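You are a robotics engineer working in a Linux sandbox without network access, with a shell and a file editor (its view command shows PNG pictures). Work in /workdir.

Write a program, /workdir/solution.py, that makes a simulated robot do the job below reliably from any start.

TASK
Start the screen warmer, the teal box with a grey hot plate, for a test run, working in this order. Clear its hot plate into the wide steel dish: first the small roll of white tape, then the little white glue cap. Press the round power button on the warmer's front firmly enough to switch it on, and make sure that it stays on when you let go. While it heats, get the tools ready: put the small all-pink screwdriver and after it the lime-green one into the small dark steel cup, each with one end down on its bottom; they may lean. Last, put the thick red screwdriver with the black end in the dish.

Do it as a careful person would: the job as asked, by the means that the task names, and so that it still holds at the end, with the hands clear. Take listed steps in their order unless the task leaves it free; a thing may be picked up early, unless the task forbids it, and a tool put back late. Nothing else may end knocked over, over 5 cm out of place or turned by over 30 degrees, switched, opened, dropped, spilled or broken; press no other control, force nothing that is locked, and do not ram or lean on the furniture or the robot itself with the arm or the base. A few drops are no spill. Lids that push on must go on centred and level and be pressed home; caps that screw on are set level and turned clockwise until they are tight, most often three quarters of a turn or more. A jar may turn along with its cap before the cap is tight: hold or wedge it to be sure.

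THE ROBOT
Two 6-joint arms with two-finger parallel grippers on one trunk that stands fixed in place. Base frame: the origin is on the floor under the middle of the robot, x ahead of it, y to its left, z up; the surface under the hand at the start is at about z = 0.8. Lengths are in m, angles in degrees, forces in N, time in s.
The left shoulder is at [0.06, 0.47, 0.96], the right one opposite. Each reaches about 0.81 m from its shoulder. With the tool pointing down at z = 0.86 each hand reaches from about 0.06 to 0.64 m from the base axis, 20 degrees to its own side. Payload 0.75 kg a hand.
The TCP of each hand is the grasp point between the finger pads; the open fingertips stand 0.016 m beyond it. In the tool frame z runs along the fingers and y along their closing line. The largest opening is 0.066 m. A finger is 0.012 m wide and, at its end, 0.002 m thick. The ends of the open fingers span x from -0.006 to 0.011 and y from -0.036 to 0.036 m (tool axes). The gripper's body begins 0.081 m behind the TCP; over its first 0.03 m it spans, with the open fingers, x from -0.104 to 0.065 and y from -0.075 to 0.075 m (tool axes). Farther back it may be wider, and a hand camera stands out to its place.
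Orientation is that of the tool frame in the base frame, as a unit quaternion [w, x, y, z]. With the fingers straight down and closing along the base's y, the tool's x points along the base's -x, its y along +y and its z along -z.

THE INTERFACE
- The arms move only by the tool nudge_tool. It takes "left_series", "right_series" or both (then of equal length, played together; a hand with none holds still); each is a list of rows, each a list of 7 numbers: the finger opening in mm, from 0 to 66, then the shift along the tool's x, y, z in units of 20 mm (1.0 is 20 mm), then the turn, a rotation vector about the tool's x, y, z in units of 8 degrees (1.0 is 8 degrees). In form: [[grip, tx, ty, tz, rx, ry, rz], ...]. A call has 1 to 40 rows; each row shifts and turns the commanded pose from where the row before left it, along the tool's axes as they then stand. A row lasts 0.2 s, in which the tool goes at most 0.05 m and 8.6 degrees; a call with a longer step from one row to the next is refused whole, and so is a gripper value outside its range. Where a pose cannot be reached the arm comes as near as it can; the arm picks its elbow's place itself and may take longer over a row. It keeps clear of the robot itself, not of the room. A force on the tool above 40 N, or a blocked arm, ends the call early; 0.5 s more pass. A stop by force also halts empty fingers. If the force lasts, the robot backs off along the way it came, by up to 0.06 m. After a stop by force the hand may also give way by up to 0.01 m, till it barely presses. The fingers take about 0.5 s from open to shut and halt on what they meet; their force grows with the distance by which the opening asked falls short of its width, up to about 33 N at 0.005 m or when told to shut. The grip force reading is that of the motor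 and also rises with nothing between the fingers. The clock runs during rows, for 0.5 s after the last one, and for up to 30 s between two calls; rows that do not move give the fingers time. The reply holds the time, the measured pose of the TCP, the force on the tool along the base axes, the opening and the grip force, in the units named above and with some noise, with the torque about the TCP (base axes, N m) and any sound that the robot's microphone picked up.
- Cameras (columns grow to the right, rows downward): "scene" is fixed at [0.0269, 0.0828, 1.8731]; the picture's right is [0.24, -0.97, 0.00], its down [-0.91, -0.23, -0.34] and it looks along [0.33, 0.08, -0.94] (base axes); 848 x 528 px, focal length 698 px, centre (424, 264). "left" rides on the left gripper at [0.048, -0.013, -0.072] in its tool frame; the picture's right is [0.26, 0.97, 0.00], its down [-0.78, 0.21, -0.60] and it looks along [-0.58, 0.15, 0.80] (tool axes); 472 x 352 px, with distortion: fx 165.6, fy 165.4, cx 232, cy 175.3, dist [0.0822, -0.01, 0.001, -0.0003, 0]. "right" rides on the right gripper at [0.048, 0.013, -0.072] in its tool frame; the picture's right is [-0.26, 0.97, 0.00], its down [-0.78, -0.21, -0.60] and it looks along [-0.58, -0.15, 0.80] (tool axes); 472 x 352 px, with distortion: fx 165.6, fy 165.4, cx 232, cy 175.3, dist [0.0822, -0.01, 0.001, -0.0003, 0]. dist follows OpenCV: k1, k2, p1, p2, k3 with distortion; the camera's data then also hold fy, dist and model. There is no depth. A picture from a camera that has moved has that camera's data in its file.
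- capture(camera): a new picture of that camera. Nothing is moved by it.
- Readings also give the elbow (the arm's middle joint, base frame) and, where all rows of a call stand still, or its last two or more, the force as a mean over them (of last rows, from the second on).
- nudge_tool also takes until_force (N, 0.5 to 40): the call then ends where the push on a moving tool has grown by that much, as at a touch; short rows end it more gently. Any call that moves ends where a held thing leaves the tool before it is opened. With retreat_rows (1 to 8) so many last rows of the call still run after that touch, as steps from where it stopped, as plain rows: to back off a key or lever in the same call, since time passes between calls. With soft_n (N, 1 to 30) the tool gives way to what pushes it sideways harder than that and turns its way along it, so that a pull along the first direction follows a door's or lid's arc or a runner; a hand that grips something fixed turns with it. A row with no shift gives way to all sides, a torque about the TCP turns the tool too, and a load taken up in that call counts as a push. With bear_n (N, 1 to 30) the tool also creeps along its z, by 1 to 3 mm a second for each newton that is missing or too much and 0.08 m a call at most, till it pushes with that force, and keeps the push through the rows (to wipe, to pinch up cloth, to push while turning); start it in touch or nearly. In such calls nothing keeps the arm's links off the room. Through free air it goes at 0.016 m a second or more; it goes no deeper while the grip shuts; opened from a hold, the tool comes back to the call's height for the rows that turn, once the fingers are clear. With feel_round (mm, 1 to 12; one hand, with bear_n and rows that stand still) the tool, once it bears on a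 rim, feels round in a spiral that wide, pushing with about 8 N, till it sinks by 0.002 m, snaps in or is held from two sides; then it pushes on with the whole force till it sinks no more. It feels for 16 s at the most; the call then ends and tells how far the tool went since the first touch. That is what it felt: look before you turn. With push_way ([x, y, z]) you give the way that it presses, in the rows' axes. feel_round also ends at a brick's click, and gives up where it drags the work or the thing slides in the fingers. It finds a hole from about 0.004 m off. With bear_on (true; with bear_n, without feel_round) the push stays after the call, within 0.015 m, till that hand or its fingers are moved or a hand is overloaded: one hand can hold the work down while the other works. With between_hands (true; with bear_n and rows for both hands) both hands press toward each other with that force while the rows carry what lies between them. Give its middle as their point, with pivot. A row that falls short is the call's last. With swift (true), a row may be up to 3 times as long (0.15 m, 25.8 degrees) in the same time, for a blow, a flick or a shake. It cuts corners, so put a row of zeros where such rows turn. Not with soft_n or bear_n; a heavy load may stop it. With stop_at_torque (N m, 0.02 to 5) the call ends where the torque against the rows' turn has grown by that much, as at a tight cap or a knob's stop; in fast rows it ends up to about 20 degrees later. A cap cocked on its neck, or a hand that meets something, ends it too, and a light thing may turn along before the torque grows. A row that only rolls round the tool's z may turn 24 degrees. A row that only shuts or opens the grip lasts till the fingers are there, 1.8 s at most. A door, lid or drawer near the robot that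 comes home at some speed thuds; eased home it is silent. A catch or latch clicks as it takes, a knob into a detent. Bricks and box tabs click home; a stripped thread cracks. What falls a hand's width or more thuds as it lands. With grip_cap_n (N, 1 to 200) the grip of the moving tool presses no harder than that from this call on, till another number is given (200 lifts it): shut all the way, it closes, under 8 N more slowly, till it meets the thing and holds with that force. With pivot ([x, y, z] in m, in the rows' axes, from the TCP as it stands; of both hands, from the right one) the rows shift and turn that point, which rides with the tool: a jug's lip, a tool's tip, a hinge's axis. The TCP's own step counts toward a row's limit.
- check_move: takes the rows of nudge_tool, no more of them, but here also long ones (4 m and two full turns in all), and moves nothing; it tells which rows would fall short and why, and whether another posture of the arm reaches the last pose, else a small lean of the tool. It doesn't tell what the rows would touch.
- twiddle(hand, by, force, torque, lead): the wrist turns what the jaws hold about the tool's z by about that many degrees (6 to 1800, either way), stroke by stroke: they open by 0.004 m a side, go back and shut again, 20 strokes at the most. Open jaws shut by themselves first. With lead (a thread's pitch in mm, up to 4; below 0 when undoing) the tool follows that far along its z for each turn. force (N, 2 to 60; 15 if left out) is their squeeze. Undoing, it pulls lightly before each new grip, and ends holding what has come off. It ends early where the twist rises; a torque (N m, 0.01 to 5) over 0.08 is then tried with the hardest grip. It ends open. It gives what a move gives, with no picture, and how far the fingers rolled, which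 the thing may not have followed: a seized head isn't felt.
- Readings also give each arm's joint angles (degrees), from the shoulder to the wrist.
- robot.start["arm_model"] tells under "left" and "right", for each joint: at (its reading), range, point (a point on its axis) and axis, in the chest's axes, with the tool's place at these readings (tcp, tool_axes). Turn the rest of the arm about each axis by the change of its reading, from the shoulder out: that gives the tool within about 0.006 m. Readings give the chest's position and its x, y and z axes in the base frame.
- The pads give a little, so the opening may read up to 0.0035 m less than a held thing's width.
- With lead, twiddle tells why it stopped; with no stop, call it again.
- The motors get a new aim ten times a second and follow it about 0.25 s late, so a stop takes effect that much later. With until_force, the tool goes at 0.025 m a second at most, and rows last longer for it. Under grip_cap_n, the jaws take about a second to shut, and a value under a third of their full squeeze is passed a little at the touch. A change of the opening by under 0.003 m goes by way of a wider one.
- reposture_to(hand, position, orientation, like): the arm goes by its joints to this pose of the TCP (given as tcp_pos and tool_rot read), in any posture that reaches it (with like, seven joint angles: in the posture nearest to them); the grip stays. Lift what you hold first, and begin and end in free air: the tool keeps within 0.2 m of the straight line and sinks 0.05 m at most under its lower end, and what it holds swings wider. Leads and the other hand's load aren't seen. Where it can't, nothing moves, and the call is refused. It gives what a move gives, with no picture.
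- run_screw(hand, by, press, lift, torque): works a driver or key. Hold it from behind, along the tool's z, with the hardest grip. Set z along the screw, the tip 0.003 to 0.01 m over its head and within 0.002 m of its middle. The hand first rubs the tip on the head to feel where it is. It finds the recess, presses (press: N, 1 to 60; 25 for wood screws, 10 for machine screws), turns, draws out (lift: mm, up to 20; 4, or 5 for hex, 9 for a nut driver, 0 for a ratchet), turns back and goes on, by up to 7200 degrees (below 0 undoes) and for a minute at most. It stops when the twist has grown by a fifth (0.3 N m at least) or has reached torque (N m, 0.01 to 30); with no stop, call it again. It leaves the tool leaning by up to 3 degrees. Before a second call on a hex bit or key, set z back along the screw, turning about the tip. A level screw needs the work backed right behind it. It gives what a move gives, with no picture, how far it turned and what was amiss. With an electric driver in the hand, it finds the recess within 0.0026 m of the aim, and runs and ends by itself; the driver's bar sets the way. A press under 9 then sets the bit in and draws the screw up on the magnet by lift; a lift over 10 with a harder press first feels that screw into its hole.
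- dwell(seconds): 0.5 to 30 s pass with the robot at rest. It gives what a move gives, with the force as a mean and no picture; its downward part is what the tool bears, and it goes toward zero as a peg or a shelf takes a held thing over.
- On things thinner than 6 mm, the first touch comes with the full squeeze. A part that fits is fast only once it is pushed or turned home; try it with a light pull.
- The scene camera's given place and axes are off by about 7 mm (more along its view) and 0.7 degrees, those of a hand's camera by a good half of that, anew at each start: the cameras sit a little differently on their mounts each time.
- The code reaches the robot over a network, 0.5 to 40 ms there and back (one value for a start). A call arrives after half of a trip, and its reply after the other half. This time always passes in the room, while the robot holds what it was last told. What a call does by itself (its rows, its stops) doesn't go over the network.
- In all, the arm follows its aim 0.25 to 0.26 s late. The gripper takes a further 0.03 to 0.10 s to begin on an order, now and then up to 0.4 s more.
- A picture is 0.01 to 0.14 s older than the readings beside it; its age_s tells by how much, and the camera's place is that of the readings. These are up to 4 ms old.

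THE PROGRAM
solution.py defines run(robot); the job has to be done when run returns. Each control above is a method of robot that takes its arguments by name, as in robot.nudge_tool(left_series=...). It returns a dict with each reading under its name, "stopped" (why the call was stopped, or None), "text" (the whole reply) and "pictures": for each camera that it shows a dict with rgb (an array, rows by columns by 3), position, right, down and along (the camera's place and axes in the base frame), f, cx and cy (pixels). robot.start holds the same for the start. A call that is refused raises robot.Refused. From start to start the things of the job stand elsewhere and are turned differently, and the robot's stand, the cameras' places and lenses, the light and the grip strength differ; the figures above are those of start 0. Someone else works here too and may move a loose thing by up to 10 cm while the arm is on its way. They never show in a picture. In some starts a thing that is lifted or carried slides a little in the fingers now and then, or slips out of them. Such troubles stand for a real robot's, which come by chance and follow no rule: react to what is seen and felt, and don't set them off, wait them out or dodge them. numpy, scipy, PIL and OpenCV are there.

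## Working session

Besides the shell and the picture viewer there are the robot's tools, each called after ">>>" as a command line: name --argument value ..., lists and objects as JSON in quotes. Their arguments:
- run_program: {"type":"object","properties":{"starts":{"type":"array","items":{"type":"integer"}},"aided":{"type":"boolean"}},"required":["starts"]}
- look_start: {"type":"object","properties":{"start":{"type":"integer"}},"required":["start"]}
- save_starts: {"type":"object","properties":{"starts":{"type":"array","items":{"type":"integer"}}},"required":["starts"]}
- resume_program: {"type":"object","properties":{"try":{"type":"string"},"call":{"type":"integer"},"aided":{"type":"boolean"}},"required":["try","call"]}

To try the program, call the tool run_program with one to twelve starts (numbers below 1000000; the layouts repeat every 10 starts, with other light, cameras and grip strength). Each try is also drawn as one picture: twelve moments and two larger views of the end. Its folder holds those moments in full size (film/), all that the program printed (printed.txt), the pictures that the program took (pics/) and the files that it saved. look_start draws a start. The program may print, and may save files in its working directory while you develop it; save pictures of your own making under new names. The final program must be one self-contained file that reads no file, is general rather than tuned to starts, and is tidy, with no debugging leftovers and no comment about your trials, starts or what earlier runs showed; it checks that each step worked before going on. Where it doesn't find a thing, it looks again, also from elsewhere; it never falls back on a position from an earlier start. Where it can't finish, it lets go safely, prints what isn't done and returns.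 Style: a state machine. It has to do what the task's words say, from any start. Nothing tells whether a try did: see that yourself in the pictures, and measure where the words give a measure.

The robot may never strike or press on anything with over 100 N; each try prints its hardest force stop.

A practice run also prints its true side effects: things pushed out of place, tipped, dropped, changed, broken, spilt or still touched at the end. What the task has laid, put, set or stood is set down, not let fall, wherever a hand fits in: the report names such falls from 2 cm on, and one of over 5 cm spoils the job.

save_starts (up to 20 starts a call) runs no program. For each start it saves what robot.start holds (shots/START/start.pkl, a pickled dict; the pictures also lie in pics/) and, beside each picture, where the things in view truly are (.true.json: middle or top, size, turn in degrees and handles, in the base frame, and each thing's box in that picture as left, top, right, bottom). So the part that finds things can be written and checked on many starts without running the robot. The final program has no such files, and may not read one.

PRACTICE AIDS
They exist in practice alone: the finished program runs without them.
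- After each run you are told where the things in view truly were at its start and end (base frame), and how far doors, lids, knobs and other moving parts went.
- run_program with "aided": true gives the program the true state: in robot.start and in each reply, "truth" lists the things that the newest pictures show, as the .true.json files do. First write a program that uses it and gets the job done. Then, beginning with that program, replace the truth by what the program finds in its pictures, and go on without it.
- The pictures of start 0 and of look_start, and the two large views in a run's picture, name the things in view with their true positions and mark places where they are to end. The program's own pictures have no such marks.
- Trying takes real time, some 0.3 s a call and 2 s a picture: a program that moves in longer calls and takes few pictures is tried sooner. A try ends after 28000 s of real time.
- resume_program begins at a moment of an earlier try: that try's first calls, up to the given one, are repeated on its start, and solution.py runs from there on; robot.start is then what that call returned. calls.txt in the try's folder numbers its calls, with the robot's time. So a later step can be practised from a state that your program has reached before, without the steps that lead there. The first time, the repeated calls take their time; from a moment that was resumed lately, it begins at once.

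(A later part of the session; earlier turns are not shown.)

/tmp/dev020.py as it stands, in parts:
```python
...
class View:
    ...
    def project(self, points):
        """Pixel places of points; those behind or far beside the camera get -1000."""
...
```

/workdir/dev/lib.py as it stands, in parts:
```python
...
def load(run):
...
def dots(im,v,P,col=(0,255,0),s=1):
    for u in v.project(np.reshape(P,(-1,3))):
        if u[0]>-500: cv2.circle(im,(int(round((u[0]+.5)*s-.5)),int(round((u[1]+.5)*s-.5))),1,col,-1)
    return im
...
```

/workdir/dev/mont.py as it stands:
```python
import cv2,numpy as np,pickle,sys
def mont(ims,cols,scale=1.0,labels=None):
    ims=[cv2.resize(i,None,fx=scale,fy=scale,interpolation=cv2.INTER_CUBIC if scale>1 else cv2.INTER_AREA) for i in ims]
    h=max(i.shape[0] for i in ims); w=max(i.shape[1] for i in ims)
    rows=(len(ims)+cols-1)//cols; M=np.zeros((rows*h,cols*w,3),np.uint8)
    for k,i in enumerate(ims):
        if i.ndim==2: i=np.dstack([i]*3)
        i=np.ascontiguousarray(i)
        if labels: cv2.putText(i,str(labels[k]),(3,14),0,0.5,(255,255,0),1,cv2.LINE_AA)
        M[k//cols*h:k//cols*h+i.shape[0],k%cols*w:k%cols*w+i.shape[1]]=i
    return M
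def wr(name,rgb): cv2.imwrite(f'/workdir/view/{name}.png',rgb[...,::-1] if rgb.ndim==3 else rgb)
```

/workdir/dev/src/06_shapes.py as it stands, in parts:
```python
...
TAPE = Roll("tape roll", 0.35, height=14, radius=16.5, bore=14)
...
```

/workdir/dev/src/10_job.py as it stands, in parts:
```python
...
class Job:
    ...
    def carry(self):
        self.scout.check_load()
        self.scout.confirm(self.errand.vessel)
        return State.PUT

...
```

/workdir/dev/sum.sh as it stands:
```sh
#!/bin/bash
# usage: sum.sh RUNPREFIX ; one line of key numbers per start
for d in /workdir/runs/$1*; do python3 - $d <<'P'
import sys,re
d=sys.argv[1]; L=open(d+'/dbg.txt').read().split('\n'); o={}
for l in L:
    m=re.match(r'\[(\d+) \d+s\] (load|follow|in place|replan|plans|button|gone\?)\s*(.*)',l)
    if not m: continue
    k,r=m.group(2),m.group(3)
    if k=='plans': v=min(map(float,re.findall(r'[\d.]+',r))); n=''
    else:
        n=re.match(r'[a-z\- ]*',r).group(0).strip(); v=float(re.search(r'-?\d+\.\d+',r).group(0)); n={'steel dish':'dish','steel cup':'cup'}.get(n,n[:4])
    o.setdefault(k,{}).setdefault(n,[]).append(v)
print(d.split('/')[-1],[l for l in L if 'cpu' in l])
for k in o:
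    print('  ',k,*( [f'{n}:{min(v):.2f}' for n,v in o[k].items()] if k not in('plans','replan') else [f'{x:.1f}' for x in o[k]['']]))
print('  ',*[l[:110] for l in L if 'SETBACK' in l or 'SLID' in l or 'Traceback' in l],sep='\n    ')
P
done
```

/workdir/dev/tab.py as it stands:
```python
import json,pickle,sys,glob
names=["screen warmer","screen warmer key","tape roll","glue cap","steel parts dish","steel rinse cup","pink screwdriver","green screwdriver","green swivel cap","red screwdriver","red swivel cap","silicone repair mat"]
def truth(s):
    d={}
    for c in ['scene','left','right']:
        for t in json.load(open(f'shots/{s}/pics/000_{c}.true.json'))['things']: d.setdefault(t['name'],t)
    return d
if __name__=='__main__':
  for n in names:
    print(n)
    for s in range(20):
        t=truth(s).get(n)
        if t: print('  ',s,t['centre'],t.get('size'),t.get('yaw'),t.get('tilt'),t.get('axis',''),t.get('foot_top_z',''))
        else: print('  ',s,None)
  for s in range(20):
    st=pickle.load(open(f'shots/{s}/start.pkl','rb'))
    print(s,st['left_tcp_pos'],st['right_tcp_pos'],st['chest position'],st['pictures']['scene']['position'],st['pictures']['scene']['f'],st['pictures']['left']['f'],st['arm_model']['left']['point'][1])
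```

>>> run_program --starts '[280,281,282,285,287]'

```text
start 280: the program ran to its end; ended at 664 s after 292 calls; force stops 0; side effects: none; picture: runs/024_start280/film.png
truly, at the start (base frame, m): tape roll middle [0.425, 0.58, 0.891], turned -90.0 degrees; steel parts dish middle [0.595, -0.019, 0.821], turned -90.0 degrees; glue cap middle [0.355, 0.58, 0.895], turned -90.0 degrees; screen warmer key middle [0.313, 0.57, 0.837], slid to -0.0 (shut 0.0, open 0.002); pink screwdriver middle [0.498, -0.232, 0.806], turned 83.0 degrees; steel rinse cup middle [0.31, 0.096, 0.826], turned -158.0 degrees; green screwdriver middle [0.383, 0.239, 0.807], turned -144.0 degrees; red screwdriver middle [0.499, 0.164, 0.808], turned -104.0 degrees; bottle cap middle [0.36, -0.494, 0.98], turned -152.0 degrees; alcohol bottle middle [0.36, -0.494, 0.893], turned -152.0 degrees; microfibre cloth middle [0.438, -0.424, 0.805], its own corners [[0.376, -0.418, 0.803], [0.391, -0.463, 0.804], [0.496, -0.44, 0.806], [0.473, -0.374, 0.803]], 44% lying open; black wrapper middle [0.437, -0.499, 0.8], its own corners [[0.399, -0.48, 0.8], [0.409, -0.534, 0.8], [0.476, -0.518, 0.8], [0.465, -0.465, 0.801]], 100% lying open; camera module middle [0.475, -0.449, 0.806], turned -115.0 degrees; broad tweezer leg middle [0.362, -0.365, 0.81], turned to -0.0 degrees (shut 0.0, open 4.0); old battery middle [0.49, -0.432, 0.802], turned -124.0 degrees; broad tweezers middle [0.36, -0.367, 0.806], turned -125.0 degrees
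truly, at the end (base frame, m): tape roll middle [0.576, -0.015, 0.821], turned 89.0 degrees; steel parts dish middle [0.595, -0.018, 0.821], turned -90.0 degrees; glue cap middle [0.593, 0.014, 0.825], turned -22.0 degrees; screen warmer key middle [0.313, 0.57, 0.837], slid to -0.0 (shut 0.0, open 0.002); pink screwdriver middle [0.311, 0.109, 0.843], turned 39.0 degrees; steel rinse cup middle [0.31, 0.095, 0.826], turned -156.0 degrees; green screwdriver middle [0.309, 0.08, 0.846], turned -105.0 degrees; red screwdriver middle [0.601, -0.046, 0.836], turned 163.0 degrees; bottle cap middle [0.36, -0.494, 0.98], turned -152.0 degrees; screen warmer middle [0.39, 0.65, 0.842], turned -90.0 degrees; alcohol bottle middle [0.36, -0.494, 0.893], turned -152.0 degrees; main board middle [0.35, -0.83, 0.801], turned -78.0 degrees; screen warmer cord middle [0.366, 0.913, 0.81]; red lead middle [0.476, -0.598, 0.805]; pliers middle [0.35, -0.958, 0.808], turned -10.0 degrees; black wrapper middle [0.437, -0.499, 0.8], its own corners [[0.399, -0.48, 0.8], [0.409, -0.534, 0.8], [0.476, -0.518, 0.8], [0.465, -0.465, 0.801]], 100% lying open
truly, parts that move: screen warmer key slides from 0 (shut) to 2 (open) mm: -0 at the start, -0 to 1.5 on the way, -0 at the end; broad tweezer leg turns from 0 (shut) to 4 (open) degrees: -0 at the start, -0 to -0 on the way, -0 at the end; gold swivel cap turns from 0 (shut) to 360 (open) degrees: 0.1 at the start, 0.1 to 0.1 on the way, 0.1 at the end; green swivel cap turns from 0 (shut) to 360 (open) degrees: 0 at the start, -0.8 to 0 on the way, -0.8 at the end; red swivel cap turns from 0 (shut) to 360 (open) degrees: -0 at the start, -0.1 to 13 on the way, 13 at the end; fine tweezer leg turns from 0 (shut) to 6 (open) degrees: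 -0 at the start, -0 to -0 on the way, -0 at the end; pink swivel cap turns from 0 (shut) to 360 (open) degrees: -0 at the start, -0 to 2.1 on the way, 2.1 at the end; battery starter key slides from 0 (shut) to 2 (open) mm: -0 at the start, -0 to -0 on the way, -0 at the end
The job is done.

start 281: the program ran to its end; ended at 673 s after 292 calls; force stops 0; side effects: none; picture: runs/024_start281/film.png
truly, at the start (base frame, m): tape roll middle [0.425, 0.58, 0.891], turned -90.0 degrees; steel parts dish middle [0.595, -0.019, 0.821], turned -90.0 degrees; glue cap middle [0.355, 0.58, 0.895], turned -90.0 degrees; screen warmer key middle [0.313, 0.57, 0.837], slid to -0.0 (shut 0.0, open 0.002); pink screwdriver middle [0.498, -0.232, 0.806], turned 83.0 degrees; steel rinse cup middle [0.426, 0.064, 0.826], turned 59.0 degrees; green screwdriver middle [0.383, 0.239, 0.807], turned -144.0 degrees; red screwdriver middle [0.499, 0.164, 0.808], turned -104.0 degrees; bottle cap middle [0.36, -0.494, 0.98], turned -152.0 degrees; alcohol bottle middle [0.36, -0.494, 0.893], turned -152.0 degrees; microfibre cloth middle [0.438, -0.424, 0.805], its own corners [[0.376, -0.418, 0.803], [0.391, -0.463, 0.804], [0.496, -0.44, 0.806], [0.473, -0.374, 0.803]], 44% lying open; black wrapper middle [0.437, -0.499, 0.8], its own corners [[0.399, -0.48, 0.8], [0.409, -0.534, 0.8], [0.476, -0.518, 0.8], [0.465, -0.465, 0.801]], 100% lying open; camera module middle [0.475, -0.449, 0.806], turned -115.0 degrees; broad tweezer leg middle [0.362, -0.365, 0.81], turned to -0.0 degrees (shut 0.0, open 4.0); old battery middle [0.49, -0.432, 0.802], turned -124.0 degrees; broad tweezers middle [0.36, -0.367, 0.806], turned -125.0 degrees
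truly, at the end (base frame, m): tape roll middle [0.565, -0.029, 0.821], turned 86.0 degrees; steel parts dish middle [0.595, -0.018, 0.821], turned -90.0 degrees; glue cap middle [0.592, 0.015, 0.825], turned -12.0 degrees; screen warmer key middle [0.314, 0.57, 0.837], slid to -0.0 (shut 0.0, open 0.002); pink screwdriver middle [0.429, 0.078, 0.843], turned 74.0 degrees; steel rinse cup middle [0.426, 0.064, 0.826], turned 59.0 degrees; green screwdriver middle [0.422, 0.05, 0.845], turned -108.0 degrees; red screwdriver middle [0.612, -0.03, 0.835], turned -122.0 degrees; screen warmer middle [0.391, 0.65, 0.842], turned -90.0 degrees; alcohol bottle middle [0.36, -0.494, 0.893], turned -152.0 degrees; main board middle [0.35, -0.83, 0.801], turned -78.0 degrees; screen warmer cord middle [0.366, 0.913, 0.81]; red lead middle [0.476, -0.598, 0.805]; pliers middle [0.35, -0.958, 0.808], turned -10.0 degrees
truly, parts that move: screen warmer key slides from 0 (shut) to 2 (open) mm: -0 at the start, -0 to 1.5 on the way, -0 at the end; broad tweezer leg turns from 0 (shut) to 4 (open) degrees: -0 at the start, -0 to -0 on the way, -0 at the end; green swivel cap turns from 0 (shut) to 360 (open) degrees: 0 at the start, -2.4 to 0 on the way, -2.4 at the end; red swivel cap turns from 0 (shut) to 360 (open) degrees: -0 at the start, -0 to 3.1 on the way, 3.1 at the end; gold swivel cap turns from 0 (shut) to 360 (open) degrees: 0.1 at the start, 0.1 to 0.1 on the way, 0.1 at the end; fine tweezer leg turns from 0 (shut) to 6 (open) degrees: -0 at the start, -0 to -0 on the way, -0 at the end; pink swivel cap turns from 0 (shut) to 360 (open) degrees: -0 at the start, -1.7 to -0 on the way, -0.4 at the end; battery starter key slides from 0 (shut) to 2 (open) mm: -0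 at the start, -0 to -0 on the way, -0 at the end
The job is done.

start 282: the program ran to its end; ended at 712 s after 313 calls; force stops 0; side effects: none; picture: runs/024_start282/film.png
truly, at the start (base frame, m): tape roll middle [0.425, 0.58, 0.891], turned -90.0 degrees; steel parts dish middle [0.595, -0.019, 0.821], turned -90.0 degrees; glue cap middle [0.355, 0.58, 0.895], turned -90.0 degrees; screen warmer key middle [0.313, 0.57, 0.837], slid to -0.0 (shut 0.0, open 0.002); pink screwdriver middle [0.498, -0.232, 0.806], turned 83.0 degrees; steel rinse cup middle [0.414, 0.087, 0.826], turned -110.0 degrees; green screwdriver middle [0.383, 0.239, 0.807], turned -144.0 degrees; red screwdriver middle [0.499, 0.164, 0.808], turned -104.0 degrees; bottle cap middle [0.36, -0.494, 0.98], turned -152.0 degrees; alcohol bottle middle [0.36, -0.494, 0.893], turned -152.0 degrees; microfibre cloth middle [0.438, -0.424, 0.805], its own corners [[0.376, -0.418, 0.803], [0.391, -0.463, 0.804], [0.496, -0.44, 0.806], [0.473, -0.374, 0.803]], 44% lying open; black wrapper middle [0.437, -0.499, 0.8], its own corners [[0.399, -0.48, 0.8], [0.409, -0.534, 0.8], [0.476, -0.518, 0.8], [0.465, -0.465, 0.801]], 100% lying open; camera module middle [0.475, -0.449, 0.806], turned -115.0 degrees; broad tweezer leg middle [0.362, -0.365, 0.81], turned to -0.0 degrees (shut 0.0, open 4.0); old battery middle [0.49, -0.432, 0.802], turned -124.0 degrees; broad tweezers middle [0.36, -0.367, 0.806], turned -125.0 degrees
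truly, at the end (base frame, m): tape roll middle [0.586, -0.002, 0.821], turned 113.0 degrees; steel parts dish middle [0.594, -0.019, 0.821], turned -91.0 degrees; glue cap middle [0.561, -0.027, 0.825], turned -69.0 degrees; screen warmer key middle [0.313, 0.57, 0.837], slid to -0.0 (shut 0.0, open 0.002); pink screwdriver middle [0.425, 0.094, 0.842], turned 99.0 degrees; steel rinse cup middle [0.414, 0.087, 0.826], turned -110.0 degrees; green screwdriver middle [0.401, 0.077, 0.846], turned -123.0 degrees; red screwdriver middle [0.595, -0.047, 0.835], turned 149.0 degrees; screen warmer middle [0.39, 0.65, 0.842], turned -90.0 degrees; alcohol bottle middle [0.36, -0.494, 0.893], turned -152.0 degrees; main board middle [0.35, -0.83, 0.801], turned -78.0 degrees; screen warmer cord middle [0.366, 0.913, 0.81]; red lead middle [0.476, -0.598, 0.805]; pliers middle [0.35, -0.958, 0.808], turned -10.0 degrees; black wrapper middle [0.437, -0.499, 0.8], its own corners [[0.399, -0.48, 0.8], [0.409, -0.534, 0.8], [0.476, -0.518, 0.8], [0.465, -0.465, 0.801]], 100% lying open
truly, parts that move: screen warmer key slides from 0 (shut) to 2 (open) mm: -0 at the start, -0 to 1.5 on the way, -0 at the end; broad tweezer leg turns from 0 (shut) to 4 (open) degrees: -0 at the start, -0 to -0 on the way, -0 at the end; green swivel cap turns from 0 (shut) to 360 (open) degrees: 0 at the start, -1.8 to 0 on the way, -1.7 at the end; gold swivel cap turns from 0 (shut) to 360 (open) degrees: 0.1 at the start, 0.1 to 0.1 on the way, 0.1 at the end; red swivel cap turns from 0 (shut) to 360 (open) degrees: -0 at the start, -0.8 to 4.9 on the way, 4.9 at the end; fine tweezer leg turns from 0 (shut) to 6 (open) degrees: -0 at the start, -0 to -0 on the way, -0 at the end; pink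 swivel cap turns from 0 (shut) to 360 (open) degrees: -0 at the start, -1.6 to -0 on the way, -1.6 at the end; battery starter key slides from 0 (shut) to 2 (open) mm: -0 at the start, -0 to -0 on the way, -0 at the end
The job is done.

start 285: the program ran to its end; ended at 824 s after 371 calls; force stops 1, the hardest at 40 N; side effects: none; picture: runs/024_start285/film.png
truly, at the start (base frame, m): tape roll middle [0.425, 0.58, 0.891], turned -90.0 degrees; steel parts dish middle [0.595, -0.019, 0.821], turned -90.0 degrees; glue cap middle [0.355, 0.58, 0.895], turned -90.0 degrees; screen warmer key middle [0.313, 0.57, 0.837], slid to -0.0 (shut 0.0, open 0.002); pink screwdriver middle [0.498, -0.232, 0.806], turned 83.0 degrees; steel rinse cup middle [0.336, 0.101, 0.826], turned -19.0 degrees; green screwdriver middle [0.383, 0.239, 0.807], turned -144.0 degrees; red screwdriver middle [0.499, 0.163, 0.808], turned -104.0 degrees; screen film middle [0.344, -0.078, 0.811], turned -172.0 degrees; opened phone middle [0.344, -0.075, 0.807], turned 8.0 degrees; speaker mesh middle [0.323, -0.188, 0.803], turned -142.0 degrees; silicone repair mat middle [0.378, -0.163, 0.802], turned -90.0 degrees; green swivel cap middle [0.336, 0.204, 0.81], turned to 0.0 degrees (shut 0.0, open 360.0); phone back cover middle [0.48, -0.077, 0.808], turned 94.0 degrees; gold screwdriver middle [0.431, 0.33, 0.806], turned 11.0 degrees; red swivel cap middle [0.43, 0.18, 0.809], turned to -0.0 degrees (shut 0.0, open 360.0)
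truly, at the end (base frame, m): tape roll middle [0.577, -0.013, 0.821], turned 116.0 degrees; steel parts dish middle [0.596, -0.018, 0.821], turned -88.0 degrees; glue cap middle [0.597, 0.015, 0.825], turned -4.0 degrees; screen warmer key middle [0.315, 0.569, 0.837], slid to -0.0 (shut 0.0, open 0.002); pink screwdriver middle [0.342, 0.114, 0.842], turned 45.0 degrees; steel rinse cup middle [0.336, 0.101, 0.826], turned -19.0 degrees; green screwdriver middle [0.334, 0.087, 0.845], turned -109.0 degrees; red screwdriver middle [0.609, -0.048, 0.836], turned 81.0 degrees; screen warmer middle [0.391, 0.65, 0.842], turned -90.0 degrees; alcohol bottle middle [0.36, -0.494, 0.893], turned -152.0 degrees; main board middle [0.35, -0.83, 0.801], turned -78.0 degrees; screen warmer cord middle [0.366, 0.913, 0.81]; red lead middle [0.476, -0.598, 0.805]; pliers middle [0.349, -0.958, 0.808], turned -10.0 degrees; black wrapper middle [0.437, -0.499, 0.8], its own corners [[0.398, -0.48, 0.8], [0.409, -0.534, 0.8], [0.476, -0.518, 0.8], [0.465, -0.465, 0.801]], 100% lying open
truly, parts that move: screen warmer key slides from 0 (shut) to 2 (open) mm: -0 at the start, -0 to 1.5 on the way, -0 at the end; green swivel cap turns from 0 (shut) to 360 (open) degrees: 0 at the start, 0 to 0.4 on the way, 0.1 at the end; red swivel cap turns from 0 (shut) to 360 (open) degrees: -0 at the start, -0.1 to 4.5 on the way, 4.5 at the end; gold swivel cap turns from 0 (shut) to 360 (open) degrees: 0.1 at the start, 0.1 to 0.1 on the way, 0.1 at the end; broad tweezer leg turns from 0 (shut) to 4 (open) degrees: -0 at the start, -0 to -0 on the way, -0 at the end; fine tweezer leg turns from 0 (shut) to 6 (open) degrees: -0 at the start, -0 to -0 on the way, -0 at the end; pink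 swivel cap turns from 0 (shut) to 360 (open) degrees: -0 at the start, -1.6 to -0 on the way, -1.6 at the end; battery starter key slides from 0 (shut) to 2 (open) mm: -0 at the start, -0 to -0 on the way, -0 at the end
Setback while trying to put the tape roll in the dish: the right arm stopped in row 4 (right hand): the force on the tool passed its limit at 40 N (the readings are from after the stop); the commanded pose is now the measured one
Setback while trying to put the tape roll in the dish: there is no room for the tape roll in the steel dish
Setback while trying to put the tape roll in the dish: there is no room for the tape roll in the steel dish
Setback while trying to switch the warmer on: the warmer did not stay on
The job is done.

start 287: the program ran to its end; ended at 719 s after 305 calls; force stops 0; side effects: none; picture: runs/024_start287/film.png
truly, at the start (base frame, m): tape roll middle [0.425, 0.58, 0.891], turned -90.0 degrees; steel parts dish middle [0.595, -0.019, 0.821], turned -90.0 degrees; glue cap middle [0.355, 0.58, 0.895], turned -90.0 degrees; screen warmer key middle [0.313, 0.57, 0.837], slid to -0.0 (shut 0.0, open 0.002); pink screwdriver middle [0.498, -0.232, 0.806], turned 83.0 degrees; steel rinse cup middle [0.439, 0.065, 0.826], turned -120.0 degrees; green screwdriver middle [0.383, 0.239, 0.807], turned -144.0 degrees; red screwdriver middle [0.499, 0.164, 0.808], turned -104.0 degrees; bottle cap middle [0.36, -0.494, 0.98], turned -152.0 degrees; alcohol bottle middle [0.36, -0.494, 0.893], turned -152.0 degrees; microfibre cloth middle [0.438, -0.424, 0.805], its own corners [[0.376, -0.418, 0.803], [0.391, -0.463, 0.804], [0.496, -0.44, 0.806], [0.473, -0.374, 0.803]], 44% lying open; black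 wrapper middle [0.437, -0.499, 0.8], its own corners [[0.399, -0.48, 0.8], [0.409, -0.534, 0.8], [0.476, -0.518, 0.8], [0.465, -0.465, 0.801]], 100% lying open; camera module middle [0.475, -0.449, 0.806], turned -115.0 degrees; broad tweezer leg middle [0.362, -0.365, 0.81], turned to -0.0 degrees (shut 0.0, open 4.0); old battery middle [0.49, -0.432, 0.802], turned -124.0 degrees; broad tweezers middle [0.36, -0.367, 0.806], turned -125.0 degrees
truly, at the end (base frame, m): tape roll middle [0.573, -0.011, 0.821], turned 112.0 degrees; steel parts dish middle [0.595, -0.018, 0.821], turned -89.0 degrees; screen warmer key middle [0.313, 0.57, 0.837], slid to -0.0 (shut 0.0, open 0.002); pink screwdriver middle [0.447, 0.077, 0.842], turned 65.0 degrees; steel rinse cup middle [0.439, 0.065, 0.826], turned -119.0 degrees; green screwdriver middle [0.43, 0.052, 0.846], turned -106.0 degrees; red screwdriver middle [0.603, -0.04, 0.835], turned 143.0 degrees; screen warmer middle [0.39, 0.65, 0.842], turned -90.0 degrees; main board middle [0.35, -0.83, 0.801], turned -78.0 degrees; screen warmer cord middle [0.366, 0.913, 0.81]; red lead middle [0.476, -0.598, 0.805]; pliers middle [0.35, -0.958, 0.808], turned -10.0 degrees
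truly, parts that move: screen warmer key slides from 0 (shut) to 2 (open) mm: -0 at the start, -0 to 1.5 on the way, -0 at the end; broad tweezer leg turns from 0 (shut) to 4 (open) degrees: -0 at the start, -0 to -0 on the way, -0 at the end; gold swivel cap turns from 0 (shut) to 360 (open) degrees: 0.1 at the start, 0.1 to 0.1 on the way, 0.1 at the end; green swivel cap turns from 0 (shut) to 360 (open) degrees: 0 at the start, -2.2 to 0 on the way, -2.2 at the end; red swivel cap turns from 0 (shut) to 360 (open) degrees: -0 at the start, -0 to 12.1 on the way, 12.1 at the end; fine tweezer leg turns from 0 (shut) to 6 (open) degrees: -0 at the start, -0 to -0 on the way, -0 at the end; pink swivel cap turns from 0 (shut) to 360 (open) degrees: -0 at the start, -0 to 2.5 on the way, 2.5 at the end; battery starter key slides from 0 (shut) to 2 (open) mm: -0 at the start, -0 to -0 on the way, -0 at the end
The job is done.
```

```bash
cd /workdir; bash dev/sum.sh 024; grep -h -E "route|lift" runs/024_start280/dbg.txt | head -90 | awk '{$1="";$2=""; printf "%s;", $0} END{print ""}'; grep -n -B12 -A12 "no room" runs/024_start285/dbg.txt | cut -c1-200 | head -80
```

```text
024_start280 ['[292 664s] cpu 118.33699742']
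   gone? scre:0.63 dish:0.42 cup:0.37 pink:0.51 lime:0.53 red :0.41
   in place tape:0.48 dish:0.53 glue:0.55 pink:0.55 cup:0.41 lime:0.56 red :0.48
   plans 2.7 2.8 0.5 0.6 1.2
   follow tape:0.63 dish:0.60 glue:0.59 pink:0.68 cup:0.57 lime:0.66 red :0.54
   load tape:0.45 pink:0.66 lime:0.61 red :0.40
   replan 2.4 2.3 0.3 0.5 0.8
   button :0.71
  
024_start281 ['[292 673s] cpu 119.593184834']
   gone? dish:0.51 cup:0.49 pink:0.58 lime:0.54 red :0.46 scre:0.75
   in place tape:0.33 dish:0.57 glue:0.42 pink:0.58 cup:0.48 lime:0.59 red :0.45
   plans 2.7 2.8 0.5 0.7 0.9
   follow tape:0.63 dish:0.60 glue:0.63 pink:0.66 cup:0.66 lime:0.65 red :0.44
   load tape:0.55 pink:0.48 lime:0.62 red :0.31
   replan 2.5 2.6 0.3 0.6 0.3
   button :0.67
  
024_start282 ['[313 712s] cpu 129.895740671']
   gone? dish:0.52 cup:0.46 pink:0.58 lime:0.55 red :0.45 scre:0.71
   in place tape:0.46 dish:0.55 glue:0.53 pink:0.59 cup:0.41 lime:0.60 red :0.49
   plans 2.9 3.8 0.5 0.6 1.3
   follow tape:0.57 dish:0.59 glue:0.63 pink:0.64 cup:0.64 lime:0.66 red :0.55
   load tape:0.53 pink:0.43 lime:0.64 red :0.30
   replan 2.5 3.3 0.3 0.5 1.0
   button :0.69
  
024_start285 ['[371 824s] cpu 130.785814727']
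   gone? dish:0.50 cup:0.37 pink:0.57 lime:0.56 red :0.48 scre:0.69
   in place tape:0.45 dish:0.53 glue:0.52 pink:0.61 cup:0.41 lime:0.58 red :0.48
   plans 2.6 2.6 3.2 0.5 0.6 1.3
   follow tape:0.62 dish:0.56 glue:0.63 pink:0.66 cup:0.62 lime:0.63 red :0.51
   load tape:0.15 pink:0.49 lime:0.38 red :0.39
   replan 2.9 43.9 44.0 2.4 3.1 0.3 0.5 0.9
   button :0.68
  
    [1 1s] SETBACK the right arm stopped in row 4 (right hand): the force on the tool passed its limit at 40 N (th
    [74 192s] SLID
    [74 192s] SETBACK there is no room for the tape roll in the steel dish
    [80 202s] SETBACK there is no room for the tape roll in the steel dish
    [195 456s] SETBACK the warmer did not stay on
024_start287 ['[305 719s] cpu 129.16385367200002']
   gone? scre:0.61 dish:0.47 cup:0.50 pink:0.48 lime:0.46 red :0.37
   in place tape:0.46 dish:0.55 glue:0.53 pink:0.58 cup:0.45 lime:0.58 red :0.48
   plans 2.6 2.9 0.5 0.7 1.1
   follow tape:0.60 dish:0.53 glue:0.63 pink:0.67 cup:0.60 lime:0.65 red :0.54
   load tape:0.63 pink:0.50 lime:0.62 red :0.36
   replan 2.3 2.7 0.3 0.6 0.8
   button :0.71
  
  route [0.] False;  route [0.] False;  route [0.] False;  route [0.] False;  route [0.] False;  route [0.] False;  route [0.] False;  route [0.] False;  route [0.] False;  route [0.] False;  route [0.] False;  route [0.] False;  route [0.] False;  route [0.] False;  route [0.] False;  route [0.] False;  route [0.] False;  route [0.] False;  route [0.] False;  route [0.] False;  route [0.] False;  route [0.] False;  route [0.] False;  route [0.] False;  route [0.] False;  route [0.] False;  lift [ 0. 0. 35.];  route [1849. 1053. 0.] True;  route [1104. 0.] True;  route [2894. 480. 0.] False;  route [8.] False;  route [0.] False;  route [0.] False;  route [480. 0.] False;  lift [ 0.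 0. 35.];  route [1767. 397. 0.] True;  route [0.] True;  route [1181. 0.] False;  route [207. 0.] False;  route [0.] False;  route [35.] False;  route [2088. 1054. 161. 44. 128.] False;  route [1618. 828. 89. 15.] False;  route [0.] False;  route [0.] False;  route [0.] False;  route [0.] False;  lift [ 0. 0. 35.];  route [359. 0.] True;  route [1517. 363. 0.] True;  route [992. 0.] False;  route [1988. 373. 0.] False;  route [4171. 1010. 0.] False;  route [5322. 380. 0.] False;  route [0.] False;  route [0.] False;  lift [ 0. 0. 35.];  route [1593. 1129. 155. 0.] True;  route [1798. 588. 0.] True;  route [0.] False;  route [3050. 1367. 13.] False;  route [ 60. 85. 115. 163. 237.] False;  route [0.] False;  route [0.] False;  lift [ 0. 0. 35.];  route [5971. 1879. 0.] True;  route [590. 0.] True;  route [0.] False;  route [79. 0.] False;  route [0.] False;  route [1181. 303. 0.] False;  route [0.] False;  route [70. 0.] False;  route [0.] False;
112-[69 180s] load tape roll 0.58 0.58 [0.8056 0.8059] [-0.3981 -0.3194 -0.4572  0.     -0.4465  0.5871] 27
113-[69 180s] viewpoint left 0.01 [0.5077 0.043  0.9126] [ 0.1287 -0.5706 -0.8111]
114-[69 180s] route [1732.  916.    0.] True
115-[70 185s] moved left [0.5077 0.043  0.9126] [-1.1806 -2.0952  2.4873 -1.1775  0.0672  0.3506]
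116-[72 185s] follow steel dish 0.57 [-0.5052  0.0191 -0.2139] 28
117-[72 185s] ===== PUT tape roll
118-[72 185s] replan 2.88 [-20.6449   5.6753 -29.8246   0.       0.    ]
119-[72 185s] route [1660.    7.] True
120-[73 192s] moved left [ 0.5684 -0.0096  0.8855] [ 1.3962 -1.9062  2.7305 -0.2759 -0.6998  0.0075]
121-[74 192s] load tape roll 0.15 0.43 [0.2236 0.3034] [-11.3313  -0.9064  -2.8963   0.1149  15.6519  -0.8175] 30
122-[74 192s] SLID
123-[74 192s] replan 43.91 [ 14.8859 -24.311  -56.9557   0.       0.    ]
124:[74 192s] SETBACK there is no room for the tape roll in the steel dish
125-[74 192s] ===== RECOVER tape roll
126-[75 194s] lift [ 0.  0. 35.]
127-[76 197s] ===== CARRY tape roll
128-[77 197s] load tape roll 0.26 0.35 [0.2021 0.2799] [ 0.5565 -0.3719  1.8106  0.0187  4.1275 -0.267 ] 31
129-[77 197s] viewpoint left 0.01 [0.5072 0.0434 0.9127] [ 0.127  -0.5706 -0.8114]
130-[77 197s] route [0.] True
131-[78 202s] moved left [0.5072 0.0434 0.9127] [ 3.0098 -2.6543  2.9308 -0.7487 -0.2392 -0.359 ]
132-[80 202s] follow steel dish 0.56 [-0.2396 -0.054  -0.0808] 32
133-[80 202s] ===== PUT tape roll
134-[80 202s] replan 43.97 [ 14.8904 -24.2906 -56.956    0.       0.    ]
135:[80 202s] SETBACK there is no room for the tape roll in the steel dish
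136-[80 202s] ===== RECOVER tape roll
137-[81 205s] lift [ 0.  0. 35.]
138-[82 207s] ===== PUT_BACK tape roll
139-[82 207s] route [860.   0.] True
140-[83 212s] moved left [0.4271 0.5754 0.9409] [ 2.613   2.4046 -3.4594  1.5738 -0.2001 -0.2023]
141-[84 215s]   touch [ 0.3938  1.8901 -6.4187] [ 1.7 -3.3 15.4]
142-[85 216s]   eased [ 0.495   1.9893 -6.7199] [-10.   -0.3  -1.8]
143-[90 224s] ===== NEXT tape roll
144-[91 224s] gone? steel dish 0.56 34
145-[91 224s] gone? steel cup 0.47 34
146-[91 224s] gone? pink screwdriver 0.57 34
147-[91 224s] gone? lime-green screwdriver 0.57 34
```

View /workdir/runs/024_start285/film.png

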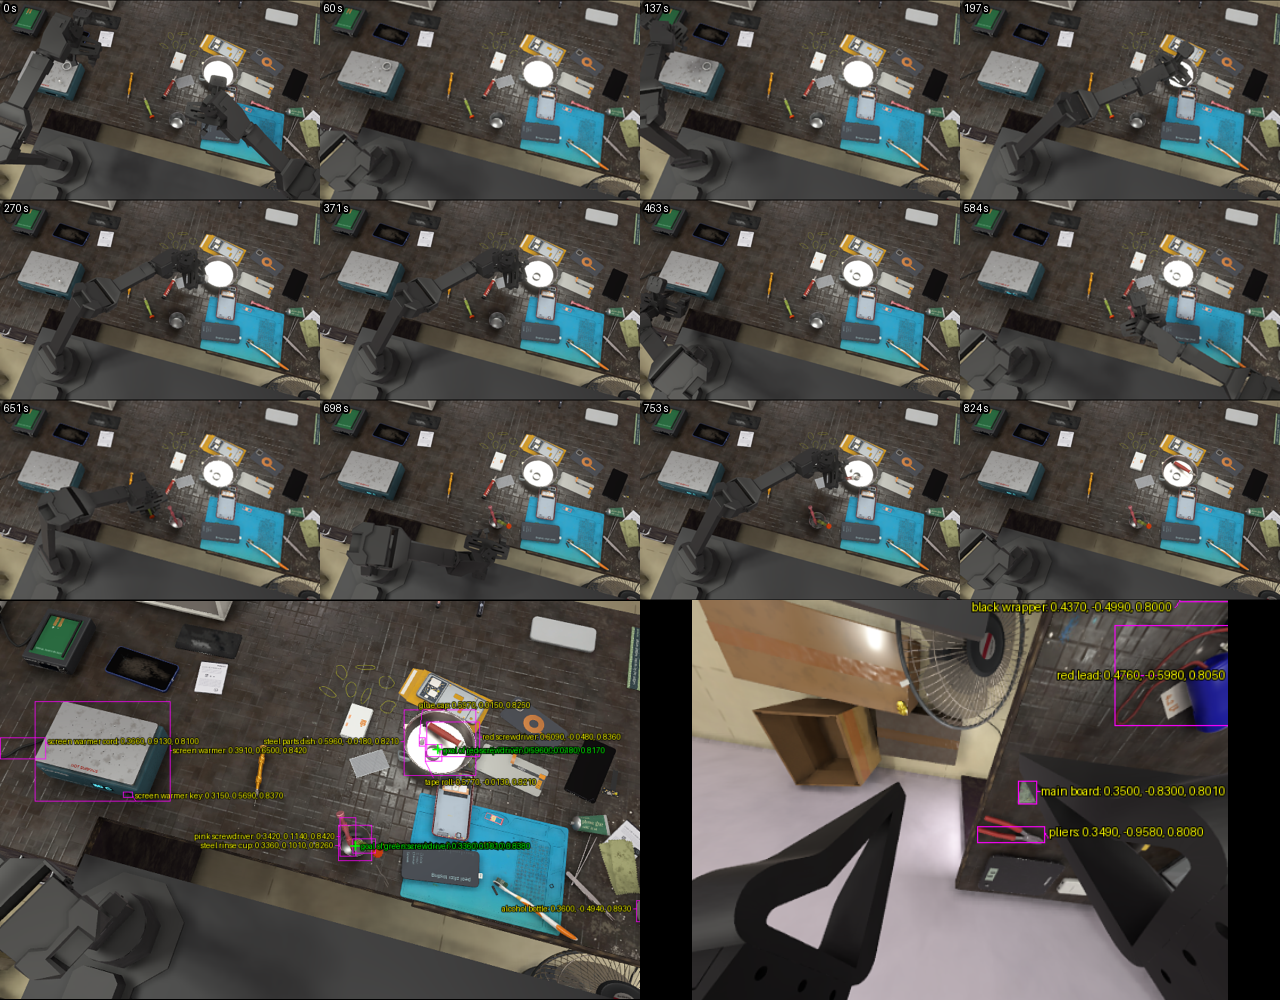

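```bash
cd /workdir && cat dev/replay.py && sed -n 1,60p dev/lib.py && grep -n "def match_load" -A48 dev/src/07_see.py
```

```text
exec(open('/workdir/dev/lib.py').read())
exec(open('/workdir/dev/pt.py').read())
SH={s.name:s for s in (WARMER,DISH,CUP,TAPE,CAP,PINK,GREEN,RED)}
def bench_at(d,vs,last_view):
    B=Bench(); B.first_view=vs[0]; B.table=0.8
    for name,pose,q,idx in d['stash']:
        if idx and max(idx)>last_view: break
        if name in SH and pose is not None and (q>=SH[name].least_merit or q==-1): B.poses[SH[name]]=pose
    return B
def report(T):
    P=T.planner; tools,depth=T.grasp_poses(T.grasp[None]); held=T.held(tools,T.grasp[None]); st=T.place_stops(T.placement[None],held)[0]
    def o(p): return f'tilt {180-lean_of(p)/DEG:.0f} zhead {heading_of(p[:3,2])/DEG:.0f} xhead {heading_of(-p[:3,0])/DEG:.0f} yslope {np.arcsin(p[2,1])/DEG:.0f} m {P.chain.margin(P.chain.inverse(p))/DEG:.0f} bend {P.chain.bend(P.chain.inverse(p))/DEG:.0f}'
    print('   grasp s',round((T.grasp[0]+T.thing.length/2)*1e3),'ang',round(T.grasp[1]/DEG),'depth',(depth*1e3).round(1),o(tools[0]),'room',(P.room(tools,T.opening(GRASP_GAP),T.thing)*1e3).round())
    print('   place',(T.placement*[1e3,1e3,57.3,57.3,57.3]).round(),o(st[0]),'room',(P.room(st,T.opening(RELEASE_GAP),T.thing)*1e3).round(),'m',round((P.chain.margin(P.chain.inverse(st))/DEG).min()),end='')
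    pl=T.placed(T.placement[None])[0,0]; sk=carry(pl,T.thing.skin)
    print('   wall',round(T.bench.distance(sk,[T.vessel])*1e3),'others',round(T.bench.distance(sk,P.others(T.thing,T.vessel))*1e3),'placing',T.placing_cost(held[0]).round(2))
    return pl
import glob,pickle,sys,json
sys.path.insert(0,'/workdir/dev')
from mont import mont,wr
for f in sorted(glob.glob('/workdir/dev/src/*.py')): exec(compile(open(f).read(),f,'exec'))
np.set_printoptions(suppress=True,precision=4,linewidth=200)
def dbg(*a): pass
dbg_match=dbg; _STASH=[]; _VIEWS=[]
def load(run):
    d=pickle.load(open(glob.glob(f'/workdir/runs/{run}*/log.pkl'.replace('/*/','/'))[0],'rb')); vs=[]
    for x in d['views']:
        v=View.__new__(View); v.__dict__.update(x['view']); h,w=v.rgb.shape[:2]
        v.clear=np.unpackbits(v.clear)[:h*w].reshape(h,w).astype(np.float32); v.readings=x['readings']; v.call=x['call']; v.cal=x['cal']; vs.append(v)
    class Rb: start=d['start']
    rig=Rig(Rb); rig.calibration.values=vs[-1].cal.copy() if vs else 0
    for v in vs: v.pose=rig.calibration.camera_pose(v)
    return d,vs,rig
def shown(v,gamma=0.8):
    im=(255*(v.rgb/255.)**gamma).astype(np.uint8); e=cv2.morphologyEx((v.clear>0.5).astype(np.uint8),cv2.MORPH_GRADIENT,np.ones((2,2)))>0; im[e]=(255,0,255); return im
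def dots(im,v,P,col=(0,255,0),s=1):
    for u in v.project(np.reshape(P,(-1,3))):
        if u[0]>-500: cv2.circle(im,(int(round((u[0]+.5)*s-.5)),int(round((u[1]+.5)*s-.5))),1,col,-1)
    return im
def plane(v,o,a,b,w,h,res,tick=10,gamma=0.7):
    u,t=np.meshgrid(np.arange(-w/2,w/2,res),np.arange(-h/2,h/2,res)); P=np.array(o)+u[...,None]*np.array(a)+t[...,None]*np.array(b)
    uv=v.project(P).astype(np.float32); im=cv2.remap(v.rgb,uv[...,0],uv[...,1],cv2.INTER_CUBIC)
    im=(255*(im/255.)**gamma).astype(np.uint8)
    if tick:
      for i in range(-20,21):
        for j in range(-20,21):
            cv2.circle(im,(int(round((w/2+i*tick/1000)/res)),int(round((h/2+j*tick/1000)/res))),2 if i==0 or j==0 else 1,(0,255,255) if i and j else (255,255,0),-1)
    return im
def handpose(rig,v,side):
    rig.readings=v.readings; return rig.arms[side].pose
156:def match_load(shape, tool, held, view):
157-    """The pose of a held thing in the tool frame, where it has plainly slid or swivelled.
158-
159-    One view says little about the pose, so the old one stands unless it is clearly worse.
160-    """
161-    freedom = np.zeros((5, 6))
162-    freedom[:3, :3] = tool[:3, :3].T * [[3 * MM], [MM], [2 * MM]]
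163-    freedom[3:, 3:] = tool[:3, 1:3].T * [[3 * DEG], [DEG]]
164-    old, old_merit = refine(shape, tool @ held, [view], freedom / 2)
165-    slide, swivel = grid(span(0.3 * shape.length, 4 * MM), span(80 * DEG, 8 * DEG))
166-    swivel = rotation(swivel[:, None] * (0, 1, 0))
167-    seeds = tool @ make_pose(TIP - swivel @ TIP, swivel) @ held
168-    seeds = shifted(seeds, slide[:, None] * seeds[:, :3, 2])
169-    new, new_merit = best_match(shape, seeds, [view], lambda *_: freedom, tries=3)
170-    # A pose that hides behind the fingers fits easily; it has to explain more as well.
171-    shown = evidence(shape, np.array([old, new]), view, 0)[0].sum(axis=0)
172-    dbg('load', shape.name, round(old_merit, 2), round(new_merit, 2), shown, difference(np.linalg.inv(tool) @ new, held) / ([MM] * 3 + [DEG] * 3), view.index)
173-    _STASH.append((shape.name, tool @ held, -2, [view.index]))
174-    if new_merit > max(old_merit + 0.12, 0.42) and shown[1] > 1.2 * shown[0]:
175-        dbg('SLID')
176-        return np.linalg.inv(tool) @ new
177-    return held
178-
179-
180-class Bench:
181-    """Where the things were last seen, and what room they leave."""
182-
183-    LOW, HIGH = np.array([0.15, -0.85]), np.array([0.85, 0.95])
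184-
185-    def __init__(self):
186-        self.table = NOMINAL_TABLE_Z
187-        self.poses = {}
188-        self.doubted = set()
189-        self.first_view = None
190-
191-    def knows(self, shape):
192-        return shape in self.poses and shape not in self.doubted
193-
194-    def middle(self, shape):
195-        return self.poses[shape][:3, 3]
196-
197-    def close_to(self, shape, pose):
198-        return np.linalg.norm(pose[:3, 3] - self.middle(shape)) < 0.3 * shape.length
199-
200-    def local(self, shape, points):
201-        return (points - self.middle(shape)) @ self.poses[shape][:3, :3]
202-
203-    def over(self, holder, points):
204-        """Tells which points are above the warmer or within a vessel's rim."""
```

```bash
cd /workdir && cat dev/pt.py | head -30; cat dev/mont.py; cat > dev/t20.py <<'E'
exec(open('/workdir/dev/replay.py').read())
d,vs,rig=load('024_start285')
ims=[]
for name,pose,q,idx in d['stash']:
    if q==-2 and name=='tape roll':
        v=vs[idx[0]]; im=v.rgb.copy(); big=cv2.resize(im,None,fx=3,fy=3,interpolation=cv2.INTER_CUBIC)
        dots(big,v,carry(pose,TAPE.skin),s=3)
        c=(v.project(pose[None,:3,3])[0]*3).astype(int)
        ims.append(big[max(c[1]-200,0):c[1]+200,c[0]-210:c[0]+210]); print(idx, v.readings['left_opening'])
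h=max(i.shape[0] for i in ims)
cv2.imwrite('/workdir/view/a.png',np.hstack([np.pad(i,((0,h-i.shape[0]),(0,0),(0,0))) for i in ims[:3]])[...,::-1])
E
python3 dev/t20.py
```

```text
import tab
def rod(sh,c,s,h,slope=0):
    A=axis_axes((h+180)*DEG,(90-slope)*DEG); return make_pose(np.array(c)+A[:,2]*(sh.length/2-s*MM),A)
def nominal(st):
    I=np.eye(3); cup=tab.truth(st%10)['steel rinse cup']['centre']
    return {WARMER:make_pose((0.39,0.65,0.842),rotation(np.pi*UP)),DISH:make_pose((0.595,-0.019,0.821),I),CUP:make_pose(cup,I),TAPE:make_pose((0.425,0.58,0.891),I),CAP:make_pose((0.355,0.58,0.895),I),
      PINK:rod(PINK,(0.498,-0.232,0.806),51,-97,1),GREEN:rod(GREEN,(0.383,0.239,0.807),54.5,36,3.2),RED:rod(RED,(0.499,0.164,0.808),63.5,-14,1),BUTTON:make_pose((0.309,0.57,0.837),axis_axes(np.pi,np.pi/2))}
def overlay(v,sh,P,n=236,r=None,gamma=0.8,col=(0,255,0)):
    p=P[:3,3]; u=v.project(p); r=r or max(sh.radius,sh.length/2)*1.4+0.008; k=r/v.pixel_size(p)
    M=np.array([[2*k/n,0,u[0]-k],[0,2*k/n,u[1]-k]])
    im=cv2.warpAffine(shown(v,gamma),M,(n,n),flags=cv2.INTER_CUBIC|cv2.WARP_INVERSE_MAP)
    cam=(v.position-p)@P[:3,:3]
    if sh.round:
        S=rotation(heading_of(cam)*UP); P=make_pose(p,P[:3,:3]@S); cam=cam@S
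    m=sh.marks['edge']; f=np.maximum(*(np.sum(m[:,j]*(cam-m[:,0]),1) for j in(2,3)))>0
    for q in (v.project(carry(P,m[f,0]))-M[:,2])/M[0,0]:
        if 0<=q[0]<n-1 and 0<=q[1]<n-1: im[int(q[1]):int(q[1])+2,int(q[0]):int(q[0])+2]=col
    return im
import cv2,numpy as np,pickle,sys
def mont(ims,cols,scale=1.0,labels=None):
    ims=[cv2.resize(i,None,fx=scale,fy=scale,interpolation=cv2.INTER_CUBIC if scale>1 else cv2.INTER_AREA) for i in ims]
    h=max(i.shape[0] for i in ims); w=max(i.shape[1] for i in ims)
    rows=(len(ims)+cols-1)//cols; M=np.zeros((rows*h,cols*w,3),np.uint8)
    for k,i in enumerate(ims):
        if i.ndim==2: i=np.dstack([i]*3)
        i=np.ascontiguousarray(i)
        if labels: cv2.putText(i,str(labels[k]),(3,14),0,0.5,(255,255,0),1,cv2.LINE_AA)
        M[k//cols*h:k//cols*h+i.shape[0],k%cols*w:k%cols*w+i.shape[1]]=i
    return M
def wr(name,rgb): cv2.imwrite(f'/workdir/view/{name}.png',rgb[...,::-1] if rgb.ndim==3 else rgb)
[27] 0.0315
[30] 0.0314
[31] 0.0314
[40] 0.0315
[43] 0.0315
```

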